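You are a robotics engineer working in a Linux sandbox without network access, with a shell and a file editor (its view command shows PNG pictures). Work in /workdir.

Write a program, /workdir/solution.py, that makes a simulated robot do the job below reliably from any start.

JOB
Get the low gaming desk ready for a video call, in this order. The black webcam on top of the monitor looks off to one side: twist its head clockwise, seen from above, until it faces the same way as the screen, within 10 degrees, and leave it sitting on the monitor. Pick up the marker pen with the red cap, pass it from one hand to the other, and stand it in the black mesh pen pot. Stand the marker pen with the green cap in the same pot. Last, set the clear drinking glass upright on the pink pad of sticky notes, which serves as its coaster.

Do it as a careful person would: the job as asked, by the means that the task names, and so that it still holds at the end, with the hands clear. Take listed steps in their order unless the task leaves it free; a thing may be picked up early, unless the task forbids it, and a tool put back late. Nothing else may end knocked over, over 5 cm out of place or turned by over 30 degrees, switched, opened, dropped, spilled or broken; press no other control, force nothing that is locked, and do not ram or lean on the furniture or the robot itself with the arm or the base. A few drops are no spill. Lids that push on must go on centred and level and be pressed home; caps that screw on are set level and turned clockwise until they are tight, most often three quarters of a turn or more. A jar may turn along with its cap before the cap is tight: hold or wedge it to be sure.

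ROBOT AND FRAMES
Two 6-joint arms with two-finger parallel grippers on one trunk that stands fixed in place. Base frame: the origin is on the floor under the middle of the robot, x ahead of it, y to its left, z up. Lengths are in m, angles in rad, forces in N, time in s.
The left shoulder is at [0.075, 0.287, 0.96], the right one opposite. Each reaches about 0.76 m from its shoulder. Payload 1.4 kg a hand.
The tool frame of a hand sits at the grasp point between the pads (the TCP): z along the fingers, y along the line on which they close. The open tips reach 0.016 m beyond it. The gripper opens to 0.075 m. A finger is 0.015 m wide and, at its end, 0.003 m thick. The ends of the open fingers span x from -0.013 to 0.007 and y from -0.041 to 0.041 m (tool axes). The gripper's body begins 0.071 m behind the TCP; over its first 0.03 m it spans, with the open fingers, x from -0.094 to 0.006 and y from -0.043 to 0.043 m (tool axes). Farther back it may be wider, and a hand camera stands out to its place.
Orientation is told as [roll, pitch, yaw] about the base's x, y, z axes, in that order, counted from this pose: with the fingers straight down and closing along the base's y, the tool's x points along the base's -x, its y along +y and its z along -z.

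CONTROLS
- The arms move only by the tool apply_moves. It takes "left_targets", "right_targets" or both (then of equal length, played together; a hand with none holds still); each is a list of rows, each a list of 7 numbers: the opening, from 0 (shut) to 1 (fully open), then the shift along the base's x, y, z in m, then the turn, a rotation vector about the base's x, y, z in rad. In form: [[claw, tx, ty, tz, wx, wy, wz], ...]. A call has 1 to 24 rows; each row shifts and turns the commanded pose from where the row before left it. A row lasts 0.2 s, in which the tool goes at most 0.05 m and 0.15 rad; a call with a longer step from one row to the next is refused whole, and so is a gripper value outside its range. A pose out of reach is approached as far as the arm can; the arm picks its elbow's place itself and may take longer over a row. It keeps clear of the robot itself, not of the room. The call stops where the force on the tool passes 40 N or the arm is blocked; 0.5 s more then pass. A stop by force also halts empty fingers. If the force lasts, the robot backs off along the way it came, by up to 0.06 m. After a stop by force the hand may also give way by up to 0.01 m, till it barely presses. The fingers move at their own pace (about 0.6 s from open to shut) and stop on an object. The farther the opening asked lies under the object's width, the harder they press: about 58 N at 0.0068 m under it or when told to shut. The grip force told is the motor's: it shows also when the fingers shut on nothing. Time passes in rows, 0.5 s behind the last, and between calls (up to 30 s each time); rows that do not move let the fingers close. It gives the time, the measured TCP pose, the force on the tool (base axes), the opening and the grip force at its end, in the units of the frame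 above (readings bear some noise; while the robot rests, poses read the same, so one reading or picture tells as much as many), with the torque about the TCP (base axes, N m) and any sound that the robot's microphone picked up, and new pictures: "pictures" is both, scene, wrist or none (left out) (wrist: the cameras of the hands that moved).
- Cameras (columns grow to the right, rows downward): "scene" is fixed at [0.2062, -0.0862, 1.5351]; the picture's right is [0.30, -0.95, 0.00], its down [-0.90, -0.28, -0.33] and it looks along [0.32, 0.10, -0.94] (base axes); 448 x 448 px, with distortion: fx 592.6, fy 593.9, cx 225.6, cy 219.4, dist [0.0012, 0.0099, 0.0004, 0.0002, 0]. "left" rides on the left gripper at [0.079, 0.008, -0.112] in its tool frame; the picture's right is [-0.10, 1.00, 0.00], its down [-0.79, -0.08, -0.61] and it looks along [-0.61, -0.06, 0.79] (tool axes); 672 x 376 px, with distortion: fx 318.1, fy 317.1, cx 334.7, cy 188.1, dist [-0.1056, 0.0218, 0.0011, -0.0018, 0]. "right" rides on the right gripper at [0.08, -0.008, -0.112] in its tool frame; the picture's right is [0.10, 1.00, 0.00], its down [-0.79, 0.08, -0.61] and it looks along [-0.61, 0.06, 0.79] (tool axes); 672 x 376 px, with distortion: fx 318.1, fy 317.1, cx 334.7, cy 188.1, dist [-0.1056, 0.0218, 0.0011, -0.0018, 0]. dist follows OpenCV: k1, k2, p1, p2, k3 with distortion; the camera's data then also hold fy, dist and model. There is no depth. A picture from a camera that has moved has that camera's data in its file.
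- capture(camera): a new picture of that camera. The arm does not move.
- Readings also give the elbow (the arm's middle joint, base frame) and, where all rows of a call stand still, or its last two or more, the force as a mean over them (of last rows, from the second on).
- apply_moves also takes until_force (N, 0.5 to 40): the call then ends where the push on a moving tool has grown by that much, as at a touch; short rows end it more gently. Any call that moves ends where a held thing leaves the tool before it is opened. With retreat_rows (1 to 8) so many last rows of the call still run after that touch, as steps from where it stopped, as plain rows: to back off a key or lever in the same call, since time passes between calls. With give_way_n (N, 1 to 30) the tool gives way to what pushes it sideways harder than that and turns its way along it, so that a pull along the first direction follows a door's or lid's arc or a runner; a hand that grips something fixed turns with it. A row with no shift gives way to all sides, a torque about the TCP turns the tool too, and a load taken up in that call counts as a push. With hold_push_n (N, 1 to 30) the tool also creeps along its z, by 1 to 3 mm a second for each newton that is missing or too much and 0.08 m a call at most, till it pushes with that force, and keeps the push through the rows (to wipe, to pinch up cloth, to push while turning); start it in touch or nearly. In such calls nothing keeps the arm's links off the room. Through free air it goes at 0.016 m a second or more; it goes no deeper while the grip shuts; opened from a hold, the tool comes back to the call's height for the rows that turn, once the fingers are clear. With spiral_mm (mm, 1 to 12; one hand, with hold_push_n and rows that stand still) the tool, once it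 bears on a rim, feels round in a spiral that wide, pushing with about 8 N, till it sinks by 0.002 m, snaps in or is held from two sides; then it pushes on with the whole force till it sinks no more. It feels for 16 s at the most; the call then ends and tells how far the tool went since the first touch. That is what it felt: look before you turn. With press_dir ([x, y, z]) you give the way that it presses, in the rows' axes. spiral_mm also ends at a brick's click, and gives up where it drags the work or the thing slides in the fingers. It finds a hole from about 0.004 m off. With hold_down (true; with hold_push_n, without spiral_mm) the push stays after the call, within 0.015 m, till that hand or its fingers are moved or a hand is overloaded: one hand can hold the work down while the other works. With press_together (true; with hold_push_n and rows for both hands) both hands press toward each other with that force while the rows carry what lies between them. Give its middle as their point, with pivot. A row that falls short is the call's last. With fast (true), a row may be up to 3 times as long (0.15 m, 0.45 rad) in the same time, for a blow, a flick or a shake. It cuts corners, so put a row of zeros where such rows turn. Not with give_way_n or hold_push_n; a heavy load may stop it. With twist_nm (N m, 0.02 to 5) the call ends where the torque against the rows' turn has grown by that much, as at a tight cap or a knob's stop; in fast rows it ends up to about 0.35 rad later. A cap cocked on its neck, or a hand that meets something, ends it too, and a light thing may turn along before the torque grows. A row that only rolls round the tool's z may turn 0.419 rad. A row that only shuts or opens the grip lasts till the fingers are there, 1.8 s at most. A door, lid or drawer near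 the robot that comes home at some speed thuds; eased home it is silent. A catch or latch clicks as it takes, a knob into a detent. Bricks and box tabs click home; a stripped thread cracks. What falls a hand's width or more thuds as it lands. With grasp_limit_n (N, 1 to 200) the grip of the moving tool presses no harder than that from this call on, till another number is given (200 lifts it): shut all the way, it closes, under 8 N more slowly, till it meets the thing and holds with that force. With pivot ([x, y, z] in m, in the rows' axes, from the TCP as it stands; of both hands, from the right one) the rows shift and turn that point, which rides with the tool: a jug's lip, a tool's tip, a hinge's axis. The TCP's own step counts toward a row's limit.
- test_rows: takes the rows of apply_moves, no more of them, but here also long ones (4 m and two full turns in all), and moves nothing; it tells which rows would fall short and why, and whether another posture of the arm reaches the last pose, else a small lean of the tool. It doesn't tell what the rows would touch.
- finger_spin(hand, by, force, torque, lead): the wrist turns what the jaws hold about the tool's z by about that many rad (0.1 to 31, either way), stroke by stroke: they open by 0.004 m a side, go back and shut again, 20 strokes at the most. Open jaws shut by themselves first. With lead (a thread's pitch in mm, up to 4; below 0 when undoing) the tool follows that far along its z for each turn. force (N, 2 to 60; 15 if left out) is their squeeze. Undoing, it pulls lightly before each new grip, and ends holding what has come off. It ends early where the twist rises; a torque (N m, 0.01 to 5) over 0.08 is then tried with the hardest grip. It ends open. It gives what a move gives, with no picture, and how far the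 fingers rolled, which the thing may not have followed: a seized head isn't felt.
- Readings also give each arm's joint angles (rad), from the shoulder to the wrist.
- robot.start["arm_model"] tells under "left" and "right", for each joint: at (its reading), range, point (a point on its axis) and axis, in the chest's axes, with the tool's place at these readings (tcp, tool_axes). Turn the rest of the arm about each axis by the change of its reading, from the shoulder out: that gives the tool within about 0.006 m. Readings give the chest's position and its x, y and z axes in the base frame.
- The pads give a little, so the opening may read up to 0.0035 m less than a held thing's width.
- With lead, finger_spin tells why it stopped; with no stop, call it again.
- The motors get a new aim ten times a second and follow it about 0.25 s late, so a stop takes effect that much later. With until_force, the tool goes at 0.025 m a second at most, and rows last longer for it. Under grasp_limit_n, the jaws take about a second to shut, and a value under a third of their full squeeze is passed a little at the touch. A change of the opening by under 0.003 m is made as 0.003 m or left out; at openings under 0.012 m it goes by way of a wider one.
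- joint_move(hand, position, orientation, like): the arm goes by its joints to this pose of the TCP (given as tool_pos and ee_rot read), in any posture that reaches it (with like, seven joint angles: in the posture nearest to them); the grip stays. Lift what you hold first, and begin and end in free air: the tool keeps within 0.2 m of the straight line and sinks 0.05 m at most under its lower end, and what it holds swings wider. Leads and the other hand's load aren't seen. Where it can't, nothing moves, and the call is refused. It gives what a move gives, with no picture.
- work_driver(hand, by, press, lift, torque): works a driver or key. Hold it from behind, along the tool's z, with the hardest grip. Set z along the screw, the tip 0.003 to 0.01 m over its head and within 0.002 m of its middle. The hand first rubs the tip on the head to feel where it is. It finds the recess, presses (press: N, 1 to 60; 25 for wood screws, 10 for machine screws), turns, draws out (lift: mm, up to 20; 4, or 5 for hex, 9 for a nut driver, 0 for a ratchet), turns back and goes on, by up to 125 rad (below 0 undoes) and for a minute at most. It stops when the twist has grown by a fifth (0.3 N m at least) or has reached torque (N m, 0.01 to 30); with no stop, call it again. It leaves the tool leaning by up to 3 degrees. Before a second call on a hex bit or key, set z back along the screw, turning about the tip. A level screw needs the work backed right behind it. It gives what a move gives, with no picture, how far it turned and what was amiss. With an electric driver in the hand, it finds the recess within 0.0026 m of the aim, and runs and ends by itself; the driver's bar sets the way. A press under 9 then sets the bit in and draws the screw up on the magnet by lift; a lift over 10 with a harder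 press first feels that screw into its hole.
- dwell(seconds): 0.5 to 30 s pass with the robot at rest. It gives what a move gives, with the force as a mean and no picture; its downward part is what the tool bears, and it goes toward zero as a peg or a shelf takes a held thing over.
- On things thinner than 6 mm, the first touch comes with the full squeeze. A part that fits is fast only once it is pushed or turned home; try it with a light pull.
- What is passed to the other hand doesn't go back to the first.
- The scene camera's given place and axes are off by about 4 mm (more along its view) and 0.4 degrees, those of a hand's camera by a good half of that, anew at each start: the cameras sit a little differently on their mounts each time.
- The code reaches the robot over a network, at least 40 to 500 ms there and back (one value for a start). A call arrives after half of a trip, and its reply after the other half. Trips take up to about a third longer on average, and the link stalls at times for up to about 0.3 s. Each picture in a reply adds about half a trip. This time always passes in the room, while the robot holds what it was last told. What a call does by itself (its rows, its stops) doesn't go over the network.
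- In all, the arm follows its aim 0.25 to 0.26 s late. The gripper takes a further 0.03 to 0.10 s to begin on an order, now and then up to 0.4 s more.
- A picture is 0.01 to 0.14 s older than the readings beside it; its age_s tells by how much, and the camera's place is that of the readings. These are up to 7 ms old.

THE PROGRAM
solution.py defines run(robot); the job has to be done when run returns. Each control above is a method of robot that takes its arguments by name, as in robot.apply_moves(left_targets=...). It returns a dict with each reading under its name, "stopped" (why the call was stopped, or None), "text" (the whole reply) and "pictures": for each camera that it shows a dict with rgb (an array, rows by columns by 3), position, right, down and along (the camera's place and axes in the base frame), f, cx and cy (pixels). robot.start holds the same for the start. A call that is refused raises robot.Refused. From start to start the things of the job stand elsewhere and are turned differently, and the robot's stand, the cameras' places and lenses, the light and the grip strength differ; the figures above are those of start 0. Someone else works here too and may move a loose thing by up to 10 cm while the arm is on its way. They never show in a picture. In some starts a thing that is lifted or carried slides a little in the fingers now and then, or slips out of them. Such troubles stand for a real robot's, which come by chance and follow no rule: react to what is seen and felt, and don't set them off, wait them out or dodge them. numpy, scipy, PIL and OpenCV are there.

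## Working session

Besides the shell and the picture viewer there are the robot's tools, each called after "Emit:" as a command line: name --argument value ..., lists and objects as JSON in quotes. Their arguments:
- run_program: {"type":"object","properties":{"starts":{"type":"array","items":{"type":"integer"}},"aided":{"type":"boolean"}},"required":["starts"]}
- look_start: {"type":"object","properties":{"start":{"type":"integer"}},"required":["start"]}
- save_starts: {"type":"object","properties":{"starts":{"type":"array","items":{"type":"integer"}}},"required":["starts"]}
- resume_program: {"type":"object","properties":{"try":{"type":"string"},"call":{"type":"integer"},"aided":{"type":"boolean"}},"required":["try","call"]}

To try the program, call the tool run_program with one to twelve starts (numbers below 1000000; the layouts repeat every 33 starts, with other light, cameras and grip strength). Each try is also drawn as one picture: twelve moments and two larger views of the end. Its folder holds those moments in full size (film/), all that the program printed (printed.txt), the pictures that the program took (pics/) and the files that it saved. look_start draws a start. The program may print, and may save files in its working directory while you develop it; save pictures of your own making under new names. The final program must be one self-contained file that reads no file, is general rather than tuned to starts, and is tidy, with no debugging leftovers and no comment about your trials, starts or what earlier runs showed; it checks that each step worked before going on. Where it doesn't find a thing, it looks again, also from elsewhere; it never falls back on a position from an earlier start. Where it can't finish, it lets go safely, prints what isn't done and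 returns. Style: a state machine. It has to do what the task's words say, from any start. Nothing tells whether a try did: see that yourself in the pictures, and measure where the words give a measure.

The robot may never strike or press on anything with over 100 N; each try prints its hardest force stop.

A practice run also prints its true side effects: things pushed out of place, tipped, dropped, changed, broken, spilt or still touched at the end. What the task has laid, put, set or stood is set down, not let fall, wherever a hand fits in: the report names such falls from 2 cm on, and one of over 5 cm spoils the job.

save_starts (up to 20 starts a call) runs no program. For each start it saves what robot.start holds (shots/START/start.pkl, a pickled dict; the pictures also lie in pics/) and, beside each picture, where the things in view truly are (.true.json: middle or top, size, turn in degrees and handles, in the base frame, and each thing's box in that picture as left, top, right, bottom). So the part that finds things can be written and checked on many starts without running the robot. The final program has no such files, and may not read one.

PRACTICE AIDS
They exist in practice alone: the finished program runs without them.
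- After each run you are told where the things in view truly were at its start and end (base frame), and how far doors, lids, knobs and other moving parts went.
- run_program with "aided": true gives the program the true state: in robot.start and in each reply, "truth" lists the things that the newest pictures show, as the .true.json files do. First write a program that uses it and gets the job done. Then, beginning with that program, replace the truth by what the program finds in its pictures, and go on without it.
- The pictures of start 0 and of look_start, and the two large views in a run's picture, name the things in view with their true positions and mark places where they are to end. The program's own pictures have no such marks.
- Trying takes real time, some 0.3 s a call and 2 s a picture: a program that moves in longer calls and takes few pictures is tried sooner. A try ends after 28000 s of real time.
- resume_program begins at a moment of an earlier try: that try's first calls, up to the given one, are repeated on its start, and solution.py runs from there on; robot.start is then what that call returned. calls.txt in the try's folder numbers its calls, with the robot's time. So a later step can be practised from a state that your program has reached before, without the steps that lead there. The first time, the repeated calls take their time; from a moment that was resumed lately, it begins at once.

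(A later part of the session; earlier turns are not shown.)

Emit:
run_program --starts '[7,9,14,5,2,3,0,11]' --aided true

```text
start 7: the program ran to its end; ended at 539 s after 475 calls; force stops 0; side effects: none; picture: runs/041_start7/film.png
truly, at the start (base frame, m): webcam head middle [0.513, 0.096, 0.739], turned to 40.0 degrees (shut -60.0, open 60.0); marker pen middle [0.293, 0.09, 0.409], turned -90.0 degrees; pen pot middle [0.29, -0.043, 0.357], turned -99.0 degrees; marker pen middle [0.317, 0.09, 0.409], turned -90.0 degrees; tumbler middle [0.305, 0.09, 0.354], turned -90.0 degrees; sticky notes middle [0.305, -0.145, 0.313], turned -90.0 degrees; webcam middle [0.519, 0.096, 0.695], turned -90.0 degrees
truly, at the end (base frame, m): webcam head middle [0.514, 0.095, 0.739], turned to 38.9 degrees (shut -60.0, open 60.0); marker pen middle [0.285, -0.05, 0.374], turned -173.0 degrees; pen pot middle [0.29, -0.043, 0.357], turned -99.0 degrees; marker pen middle [0.277, -0.028, 0.377], turned -162.0 degrees; tumbler middle [0.308, -0.141, 0.364], turned -116.0 degrees; sticky notes middle [0.305, -0.145, 0.313], turned -90.0 degrees; webcam middle [0.52, 0.095, 0.695], turned -90.0 degrees; headset middle [0.357, 0.303, 0.37], turned -90.0 degrees; monitor screen middle [0.511, 0.039, 0.524], turned to -0.0 degrees (shut -4.0, open 15.0); menu mouse button middle [0.408, -0.263, 0.334], slid to -0.0 (shut 0.0, open 0.001); scroll wheel middle [0.414, -0.247, 0.334], turned to -0.0 degrees (shut 0.0, open 360.0); main mouse button middle [0.414, -0.231, 0.334], slid to -0.0 (shut 0.0, open 0.001); headset volume wheel middle [0.304, 0.224, 0.336], turned to 120.0 degrees (shut 0.0, open 240.0); forward mouse button middle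 [0.391, -0.212, 0.33], slid to -0.0 (shut 0.0, open 0.001); mouse middle [0.379, -0.242, 0.329], turned -99.0 degrees; control key middle [0.384, 0.191, 0.332], slid to -0.0 (shut 0.0, open 0.004)
truly, parts that move: webcam head turns from -60 (shut) to 60 (open) degrees: 40 at the start, 38.9 to 40 on the way, 38.9 at the end; monitor screen turns from -4 (shut) to 15 (open) degrees: -0 at the start, -0 to -0 on the way, -0 at the end; keypad enter key slides from 0 (shut) to 4 (open) mm: -0 at the start, -0 to -0 on the way, -0 at the end; decimal key slides from 0 (shut) to 4 (open) mm: -0 at the start, -0 to -0 on the way, -0 at the end; keypad three key slides from 0 (shut) to 4 (open) mm: -0 at the start, -0 to -0 on the way, -0 at the end; keypad zero key slides from 0 (shut) to 4 (open) mm: -0 at the start, -0 to -0 on the way, -0 at the end; keypad six key slides from 0 (shut) to 4 (open) mm: -0 at the start, -0 to -0 on the way, -0 at the end; keypad two key slides from 0 (shut) to 4 (open) mm: -0 at the start, -0 to -0 on the way, -0 at the end
mode A (290, -43)
set_glass: the glass is not in the right hand
The job is done.

start 9: the program ran to its end; ended at 632 s after 423 calls; force stops 0; side effects: none; picture: runs/041_start9/film.png
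truly, at the start (base frame, m): webcam head middle [0.513, 0.096, 0.739], turned to 40.0 degrees (shut -60.0, open 60.0); marker pen middle [0.293, 0.09, 0.409], turned -90.0 degrees; pen pot middle [0.302, -0.05, 0.357], turned -90.0 degrees; marker pen middle [0.317, 0.09, 0.409], turned -90.0 degrees; tumbler middle [0.305, 0.09, 0.354], turned -90.0 degrees; sticky notes middle [0.305, -0.145, 0.313], turned -90.0 degrees; webcam middle [0.519, 0.096, 0.695], turned -90.0 degrees
truly, at the end (base frame, m): webcam head middle [0.513, 0.096, 0.739], turned to 40.0 degrees (shut -60.0, open 60.0); marker pen middle [0.292, -0.04, 0.377], turned 159.0 degrees; pen pot middle [0.302, -0.05, 0.357], turned -90.0 degrees; marker pen middle [0.283, -0.058, 0.379], turned 147.0 degrees; tumbler middle [0.306, -0.139, 0.364], turned -123.0 degrees; sticky notes middle [0.305, -0.145, 0.313], turned -90.0 degrees; webcam middle [0.519, 0.096, 0.695], turned -90.0 degrees; headset middle [0.357, 0.303, 0.37], turned -90.0 degrees; monitor screen middle [0.511, 0.039, 0.524], turned to -0.0 degrees (shut -4.0, open 15.0); menu mouse button middle [0.408, -0.263, 0.334], slid to -0.0 (shut 0.0, open 0.001); scroll wheel middle [0.414, -0.247, 0.334], turned to -0.0 degrees (shut 0.0, open 360.0); main mouse button middle [0.414, -0.231, 0.334], slid to -0.0 (shut 0.0, open 0.001); headset volume wheel middle [0.304, 0.224, 0.336], turned to 120.0 degrees (shut 0.0, open 240.0); mouse middle [0.379, -0.242, 0.329], turned -99.0 degrees; forward mouse button middle [0.391, -0.212, 0.33], slid to -0.0 (shut 0.0, open 0.001); control key middle [0.384, 0.191, 0.332], slid to -0.0 (shut 0.0, open 0.004)
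truly, parts that move: webcam head turns from -60 (shut) to 60 (open) degrees: 40 at the start, 40 to 40 on the way, 40 at the end; monitor screen turns from -4 (shut) to 15 (open) degrees: -0 at the start, -0 to -0 on the way, -0 at the end; keypad enter key slides from 0 (shut) to 4 (open) mm: -0 at the start, -0 to -0 on the way, -0 at the end; decimal key slides from 0 (shut) to 4 (open) mm: -0 at the start, -0 to -0 on the way, -0 at the end; keypad three key slides from 0 (shut) to 4 (open) mm: -0 at the start, -0 to -0 on the way, -0 at the end; keypad zero key slides from 0 (shut) to 4 (open) mm: -0 at the start, -0 to -0 on the way, -0 at the end; keypad two key slides from 0 (shut) to 4 (open) mm: -0 at the start, -0 to -0 on the way, -0 at the end; keypad six key slides from 0 (shut) to 4 (open) mm: -0 at the start, -0 to -0 on the way, -0 at the end
mode A (302, -50)
set_glass: the glass is not in the right hand
pick_glass: the glass is not where it was seen
The job is done.

start 14: the program ran to its end; ended at 562 s after 400 calls; force stops 0; side effects: none; picture: runs/041_start14/film.png
truly, at the start (base frame, m): webcam head middle [0.513, 0.096, 0.739], turned to 40.0 degrees (shut -60.0, open 60.0); marker pen middle [0.293, 0.09, 0.409], turned -90.0 degrees; pen pot middle [0.302, -0.05, 0.357], turned -90.0 degrees; marker pen middle [0.317, 0.09, 0.409], turned -90.0 degrees; tumbler middle [0.305, 0.09, 0.354], turned -90.0 degrees; sticky notes middle [0.305, -0.145, 0.313], turned -90.0 degrees; webcam middle [0.519, 0.096, 0.695], turned -90.0 degrees
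truly, at the end (base frame, m): webcam head middle [0.513, 0.096, 0.739], turned to 40.0 degrees (shut -60.0, open 60.0); marker pen middle [0.293, -0.05, 0.373], turned 136.0 degrees; pen pot middle [0.302, -0.05, 0.357], turned -90.0 degrees; marker pen middle [0.303, -0.031, 0.378], turned 145.0 degrees; tumbler middle [0.308, -0.14, 0.364], turned -115.0 degrees; sticky notes middle [0.305, -0.145, 0.313], turned -90.0 degrees; webcam middle [0.519, 0.096, 0.695], turned -90.0 degrees; headset middle [0.357, 0.303, 0.37], turned -90.0 degrees; menu mouse button middle [0.408, -0.263, 0.334], slid to -0.0 (shut 0.0, open 0.001); scroll wheel middle [0.414, -0.247, 0.334], turned to -0.0 degrees (shut 0.0, open 360.0); monitor screen middle [0.511, 0.039, 0.524], turned to -0.0 degrees (shut -4.0, open 15.0); main mouse button middle [0.414, -0.231, 0.334], slid to -0.0 (shut 0.0, open 0.001); mouse middle [0.379, -0.242, 0.329], turned -99.0 degrees; headset volume wheel middle [0.304, 0.224, 0.336], turned to 120.0 degrees (shut 0.0, open 240.0); keypad enter key middle [0.386, -0.169, 0.333], slid to -0.0 (shut 0.0, open 0.004); plus key middle [0.423, -0.17, 0.334], slid to -0.0 (shut 0.0, open 0.004)
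truly, parts that move: webcam head turns from -60 (shut) to 60 (open) degrees: 40 at the start, 40 to 40 on the way, 40 at the end; monitor screen turns from -4 (shut) to 15 (open) degrees: -0 at the start, -0 to -0 on the way, -0 at the end; keypad enter key slides from 0 (shut) to 4 (open) mm: -0 at the start, -0 to -0 on the way, -0 at the end; decimal key slides from 0 (shut) to 4 (open) mm: -0 at the start, -0 to -0 on the way, -0 at the end; keypad three key slides from 0 (shut) to 4 (open) mm: -0 at the start, -0 to -0 on the way, -0 at the end; keypad zero key slides from 0 (shut) to 4 (open) mm: -0 at the start, -0 to -0 on the way, -0 at the end; keypad six key slides from 0 (shut) to 4 (open) mm: -0 at the start, -0 to -0 on the way, -0 at the end; plus key slides from 0 (shut) to 4 (open) mm: -0 at the start, -0 to -0 on the way, -0 at the end
mode A (302, -50)
set_glass: the glass is not in the right hand
The job is done.

start 5: the program ran to its end; ended at 506 s after 413 calls; force stops 0; side effects: none; picture: runs/041_start5/film.png
truly, at the start (base frame, m): webcam head middle [0.563, 0.096, 0.739], turned to 40.0 degrees (shut -60.0, open 60.0); marker pen middle [0.343, 0.09, 0.409], turned -90.0 degrees; pen pot middle [0.341, -0.035, 0.357], turned 95.0 degrees; marker pen middle [0.367, 0.09, 0.409], turned -90.0 degrees; tumbler middle [0.355, 0.09, 0.354], turned -90.0 degrees; sticky notes middle [0.355, -0.145, 0.313], turned -90.0 degrees; webcam middle [0.569, 0.096, 0.695], turned -90.0 degrees; extension lead plug middle [0.309, 0.536, 0.76], turned -6.0 degrees
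truly, at the end (base frame, m): webcam head middle [0.563, 0.096, 0.739], turned to 40.0 degrees (shut -60.0, open 60.0); marker pen middle [0.327, -0.031, 0.377], turned 141.0 degrees; pen pot middle [0.341, -0.035, 0.357], turned 95.0 degrees; marker pen middle [0.341, -0.016, 0.378], turned 145.0 degrees; tumbler middle [0.353, -0.144, 0.364], turned -130.0 degrees; sticky notes middle [0.355, -0.145, 0.313], turned -90.0 degrees; webcam middle [0.569, 0.096, 0.695], turned -90.0 degrees; headset middle [0.407, 0.303, 0.37], turned -90.0 degrees; headset volume wheel middle [0.354, 0.224, 0.336], turned to 120.0 degrees (shut 0.0, open 240.0); monitor screen middle [0.561, 0.039, 0.524], turned to -0.0 degrees (shut -4.0, open 15.0); menu mouse button middle [0.458, -0.263, 0.334], slid to -0.0 (shut 0.0, open 0.001); scroll wheel middle [0.464, -0.247, 0.334], turned to -0.0 degrees (shut 0.0, open 360.0); control key middle [0.434, 0.191, 0.332], slid to -0.0 (shut 0.0, open 0.004); mouse middle [0.429, -0.242, 0.329], turned -99.0 degrees; main mouse button middle [0.464, -0.231, 0.334], slid to -0.0 (shut 0.0, open 0.001); shift key middle [0.452, 0.182, 0.333], slid to -0.0 (shut 0.0, open 0.004)
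truly, parts that move: webcam head turns from -60 (shut) to 60 (open) degrees: 40 at the start, 40 to 40 on the way, 40 at the end; monitor screen turns from -4 (shut) to 15 (open) degrees: -0 at the start, -0 to -0 on the way, -0 at the end; decimal key slides from 0 (shut) to 4 (open) mm: -0 at the start, -0 to -0 on the way, -0 at the end; keypad enter key slides from 0 (shut) to 4 (open) mm: -0 at the start, -0 to -0 on the way, -0 at the end; keypad zero key slides from 0 (shut) to 4 (open) mm: -0 at the start, -0 to -0 on the way, -0 at the end; keypad three key slides from 0 (shut) to 4 (open) mm: -0 at the start, -0 to -0 on the way, -0 at the end; forward arrow key slides from 0 (shut) to 4 (open) mm: -0 at the start, -0 to -0 on the way, -0 at the end; keypad two key slides from 0 (shut) to 4 (open) mm: -0 at the start, -0 to -0 on the way, -0 at the end
mode A (341, -35)
set_glass: the glass is not in the right hand
The job is done.

start 2: the program ran to its end; ended at 584 s after 612 calls; force stops 0; side effects: none; picture: runs/041_start2/film.png
truly, at the start (base frame, m): webcam head middle [0.613, 0.096, 0.739], turned to 40.0 degrees (shut -60.0, open 60.0); marker pen middle [0.393, 0.09, 0.409], turned -90.0 degrees; pen pot middle [0.395, -0.037, 0.357], turned 178.0 degrees; marker pen middle [0.417, 0.09, 0.409], turned -90.0 degrees; tumbler middle [0.405, 0.09, 0.354], turned -90.0 degrees; sticky notes middle [0.405, -0.145, 0.313], turned -90.0 degrees; webcam middle [0.619, 0.096, 0.695], turned -90.0 degrees
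truly, at the end (base frame, m): webcam head middle [0.613, 0.096, 0.739], turned to 40.0 degrees (shut -60.0, open 60.0); marker pen middle [0.38, -0.037, 0.378], turned 168.0 degrees; pen pot middle [0.395, -0.037, 0.357], turned 178.0 degrees; marker pen middle [0.39, -0.019, 0.378], turned 169.0 degrees; tumbler middle [0.405, -0.142, 0.364], turned -121.0 degrees; sticky notes middle [0.405, -0.145, 0.313], turned -90.0 degrees; lamp plug middle [0.309, 0.54, 0.5], turned -6.0 degrees; headset middle [0.457, 0.303, 0.37], turned -90.0 degrees; webcam middle [0.619, 0.096, 0.695], turned -90.0 degrees; headset volume wheel middle [0.404, 0.224, 0.336], turned to 120.0 degrees (shut 0.0, open 240.0); lamp cord middle [0.379, 0.464, 0.359]; menu mouse button middle [0.508, -0.263, 0.334], slid to -0.0 (shut 0.0, open 0.001); mouse middle [0.479, -0.242, 0.329], turned -99.0 degrees; control key middle [0.484, 0.191, 0.332], slid to -0.0 (shut 0.0, open 0.004); scroll wheel middle [0.514, -0.247, 0.334], turned to -0.0 degrees (shut 0.0, open 360.0); main mouse button middle [0.514, -0.231, 0.334], slid to -0.0 (shut 0.0, open 0.001)
truly, parts that move: webcam head turns from -60 (shut) to 60 (open) degrees: 40 at the start, 40 to 40 on the way, 40 at the end; monitor screen turns from -4 (shut) to 15 (open) degrees: -0 at the start, -0 to -0 on the way, -0 at the end; decimal key slides from 0 (shut) to 4 (open) mm: -0 at the start, -0 to -0 on the way, -0 at the end; keypad zero key slides from 0 (shut) to 4 (open) mm: -0 at the start, -0 to -0 on the way, -0 at the end; keypad enter key slides from 0 (shut) to 4 (open) mm: -0 at the start, -0 to -0 on the way, -0 at the end; forward arrow key slides from 0 (shut) to 4 (open) mm: -0 at the start, -0 to -0 on the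 way, -0 at the end; keypad three key slides from 0 (shut) to 4 (open) mm: -0 at the start, -0 to -0 on the way, -0 at the end; keypad two key slides from 0 (shut) to 4 (open) mm: -0 at the start, -0 to -0 on the way, -0 at the end
mode A (395, -37)
set_glass: the glass is not in the right hand
The job is done.

start 3: the program ran to its end; ended at 426 s after 270 calls; force stops 0; side effects: none; picture: runs/041_start3/film.png
truly, at the start (base frame, m): webcam head middle [0.563, 0.046, 0.739], turned to 40.0 degrees (shut -60.0, open 60.0); marker pen middle [0.343, 0.04, 0.409], turned -90.0 degrees; pen pot middle [0.355, -0.088, 0.357], turned 0.0 degrees; marker pen middle [0.367, 0.04, 0.409], turned -90.0 degrees; tumbler middle [0.355, 0.04, 0.354], turned -90.0 degrees; sticky notes middle [0.349, -0.187, 0.313], turned 102.0 degrees; webcam middle [0.569, 0.046, 0.695], turned -90.0 degrees
truly, at the end (base frame, m): webcam head middle [0.563, 0.046, 0.739], turned to 40.0 degrees (shut -60.0, open 60.0); marker pen middle [0.343, -0.091, 0.377], turned 169.0 degrees; pen pot middle [0.355, -0.088, 0.357], turned 0.0 degrees; marker pen middle [0.347, -0.07, 0.378], turned 174.0 degrees; tumbler middle [0.346, -0.186, 0.364], turned -90.0 degrees; sticky notes middle [0.349, -0.187, 0.313], turned 102.0 degrees; headset middle [0.407, 0.253, 0.37], turned -90.0 degrees; webcam middle [0.569, 0.046, 0.695], turned -90.0 degrees; lamp cord middle [0.329, 0.414, 0.359]; forward mouse button middle [0.441, -0.262, 0.33], slid to -0.0 (shut 0.0, open 0.001); menu mouse button middle [0.458, -0.313, 0.334], slid to -0.0 (shut 0.0, open 0.001); scroll wheel middle [0.464, -0.297, 0.334], turned to -0.0 degrees (shut 0.0, open 360.0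); main mouse button middle [0.464, -0.281, 0.334], slid to -0.0 (shut 0.0, open 0.001); mouse middle [0.429, -0.292, 0.329], turned -99.0 degrees; keypad enter key middle [0.436, -0.219, 0.333], slid to -0.0 (shut 0.0, open 0.004); headset volume wheel middle [0.354, 0.174, 0.336], turned to 120.0 degrees (shut 0.0, open 240.0)
truly, parts that move: webcam head turns from -60 (shut) to 60 (open) degrees: 40 at the start, 40 to 40 on the way, 40 at the end; monitor screen turns from -4 (shut) to 15 (open) degrees: -0 at the start, -0 to -0 on the way, -0 at the end; keypad zero key slides from 0 (shut) to 4 (open) mm: -0 at the start, -0 to -0 on the way, -0 at the end; forward arrow key slides from 0 (shut) to 4 (open) mm: -0 at the start, -0 to -0 on the way, -0 at the end; decimal key slides from 0 (shut) to 4 (open) mm: -0 at the start, -0 to -0 on the way, -0 at the end; down arrow key slides from 0 (shut) to 4 (open) mm: -0 at the start, -0 to -0 on the way, -0 at the end; back arrow key slides from 0 (shut) to 4 (open) mm: -0 at the start, -0 to -0 on the way, -0 at the end; keypad one key slides from 0 (shut) to 4 (open) mm: -0 at the start, -0 to -0 on the way, -0 at the end
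mode B (355, -88)
set_glass: the glass is not in the right hand
The job is done.

start 0: the program ran to its end; ended at 419 s after 262 calls; force stops 0; side effects: brush pot tipped; marker on the floor; marker on the floor; brush pot was pushed out of place; picture: runs/041_start0/film.png
truly, at the start (base frame, m): webcam head middle [0.563, 0.046, 0.739], turned to 40.0 degrees (shut -60.0, open 60.0); marker pen middle [0.343, 0.04, 0.409], turned -90.0 degrees; pen pot middle [0.348, -0.088, 0.357], turned -175.0 degrees; marker pen middle [0.367, 0.04, 0.409], turned -90.0 degrees; tumbler middle [0.355, 0.04, 0.354], turned -90.0 degrees; sticky notes middle [0.349, -0.195, 0.313], turned 93.0 degrees; webcam middle [0.569, 0.046, 0.695], turned -90.0 degrees
truly, at the end (base frame, m): webcam head middle [0.563, 0.046, 0.739], turned to 40.0 degrees (shut -60.0, open 60.0); marker pen middle [0.183, -0.185, 0.041], turned -74.0 degrees; pen pot middle [0.193, -0.035, 0.085], turned -12.0 degrees; marker pen middle [0.222, -0.143, 0.042], turned -28.0 degrees; tumbler middle [0.346, -0.194, 0.364], turned 7.0 degrees; sticky notes middle [0.349, -0.195, 0.313], turned 93.0 degrees; lamp plug middle [0.259, 0.49, 0.5], turned -6.0 degrees; decimal key middle [0.427, -0.201, 0.332], slid to -0.0 (shut 0.0, open 0.004); keypad enter key middle [0.436, -0.219, 0.333], slid to -0.0 (shut 0.0, open 0.004); keypad zero key middle [0.428, -0.182, 0.332], slid to -0.0 (shut 0.0, open 0.004); forward mouse button middle [0.441, -0.262, 0.33], slid to -0.0 (shut 0.0, open 0.001); mouse middle [0.429, -0.292, 0.329], turned -99.0 degrees; keypad three key middle [0.446, -0.201, 0.333], slid to -0.0 (shut 0.0, open 0.004); forward arrow key middle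 [0.428, -0.159, 0.332], slid to -0.0 (shut 0.0, open 0.004); keypad two key middle [0.446, -0.182, 0.333], slid to -0.0 (shut 0.0, open 0.004); main mouse button middle [0.464, -0.281, 0.334], slid to -0.0 (shut 0.0, open 0.001)
truly, parts that move: webcam head turns from -60 (shut) to 60 (open) degrees: 40 at the start, 40 to 40 on the way, 40 at the end; monitor screen turns from -4 (shut) to 15 (open) degrees: -0 at the start, -0 to -0 on the way, -0 at the end; keypad zero key slides from 0 (shut) to 4 (open) mm: -0 at the start, -0 to -0 on the way, -0 at the end; forward arrow key slides from 0 (shut) to 4 (open) mm: -0 at the start, -0 to -0 on the way, -0 at the end; decimal key slides from 0 (shut) to 4 (open) mm: -0 at the start, -0 to -0 on the way, -0 at the end; down arrow key slides from 0 (shut) to 4 (open) mm: -0 at the start, -0 to -0 on the way, -0 at the end; back arrow key slides from 0 (shut) to 4 (open) mm: -0 at the start, -0 to -0 on the way, -0 at the end; keypad one key slides from 0 (shut) to 4 (open) mm: -0 at the start, -0 to -0 on the way, -0 at the end
mode C (348, -88)
set_glass: the glass is not in the right hand
The job is done.

start 11: the program ran to its end; ended at 420 s after 219 calls; force stops 0; side effects: tumbler was dropped, not set down; picture: runs/041_start11/film.png
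truly, at the start (base frame, m): webcam head middle [0.563, 0.046, 0.739], turned to 40.0 degrees (shut -60.0, open 60.0); marker pen middle [0.343, 0.04, 0.409], turned -90.0 degrees; pen pot middle [0.352, -0.1, 0.357], turned -90.0 degrees; marker pen middle [0.367, 0.04, 0.409], turned -90.0 degrees; tumbler middle [0.355, 0.04, 0.354], turned -90.0 degrees; sticky notes middle [0.355, -0.195, 0.313], turned -90.0 degrees; webcam middle [0.569, 0.046, 0.695], turned -90.0 degrees
truly, at the end (base frame, m): webcam head middle [0.563, 0.046, 0.739], turned to 40.0 degrees (shut -60.0, open 60.0); marker pen middle [0.34, -0.099, 0.377], turned 160.0 degrees; pen pot middle [0.352, -0.1, 0.357], turned -90.0 degrees; marker pen middle [0.347, -0.08, 0.378], turned 166.0 degrees; tumbler middle [0.35, -0.196, 0.364], turned -86.0 degrees; sticky notes middle [0.355, -0.195, 0.313], turned -90.0 degrees; lamp plug middle [0.259, 0.49, 0.5], turned -6.0 degrees; decimal key middle [0.427, -0.2, 0.332], slid to -0.0 (shut 0.0, open 0.004); keypad enter key middle [0.436, -0.219, 0.333], slid to -0.0 (shut 0.0, open 0.004); keypad zero key middle [0.428, -0.182, 0.332], slid to -0.0 (shut 0.0, open 0.004); forward mouse button middle [0.441, -0.262, 0.33], slid to -0.0 (shut 0.0, open 0.001); mouse middle [0.429, -0.292, 0.329], turned -99.0 degrees; keypad three key middle [0.446, -0.201, 0.333], slid to -0.0 (shut 0.0, open 0.004); forward arrow key middle [0.428, -0.159, 0.332], slid to -0.0 (shut 0.0, open 0.004); keypad two key middle [0.446, -0.182, 0.333], slid to -0.0 (shut 0.0, open 0.004); main mouse button middle [0.464, -0.281, 0.334], slid to -0.0 (shut 0.0, open 0.001)
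truly, parts that move: webcam head turns from -60 (shut) to 60 (open) degrees: 40 at the start, 40 to 40 on the way, 40 at the end; monitor screen turns from -4 (shut) to 15 (open) degrees: -0 at the start, -0 to -0 on the way, -0 at the end; keypad zero key slides from 0 (shut) to 4 (open) mm: -0 at the start, -0 to -0 on the way, -0 at the end; forward arrow key slides from 0 (shut) to 4 (open) mm: -0 at the start, -0 to -0 on the way, -0 at the end; decimal key slides from 0 (shut) to 4 (open) mm: -0 at the start, -0 to -0 on the way, -0 at the end; down arrow key slides from 0 (shut) to 4 (open) mm: -0 at the start, -0 to -0 on the way, -0 at the end; keypad two key slides from 0 (shut) to 4 (open) mm: -0 at the start, -0 to -0 on the way, -0 at the end; keypad one key slides from 0 (shut) to 4 (open) mm: -0 at the start, -0 to -0 on the way, -0 at the end
mode D (352, -100)
set_glass: the glass is not in the right hand
The job is done.
```

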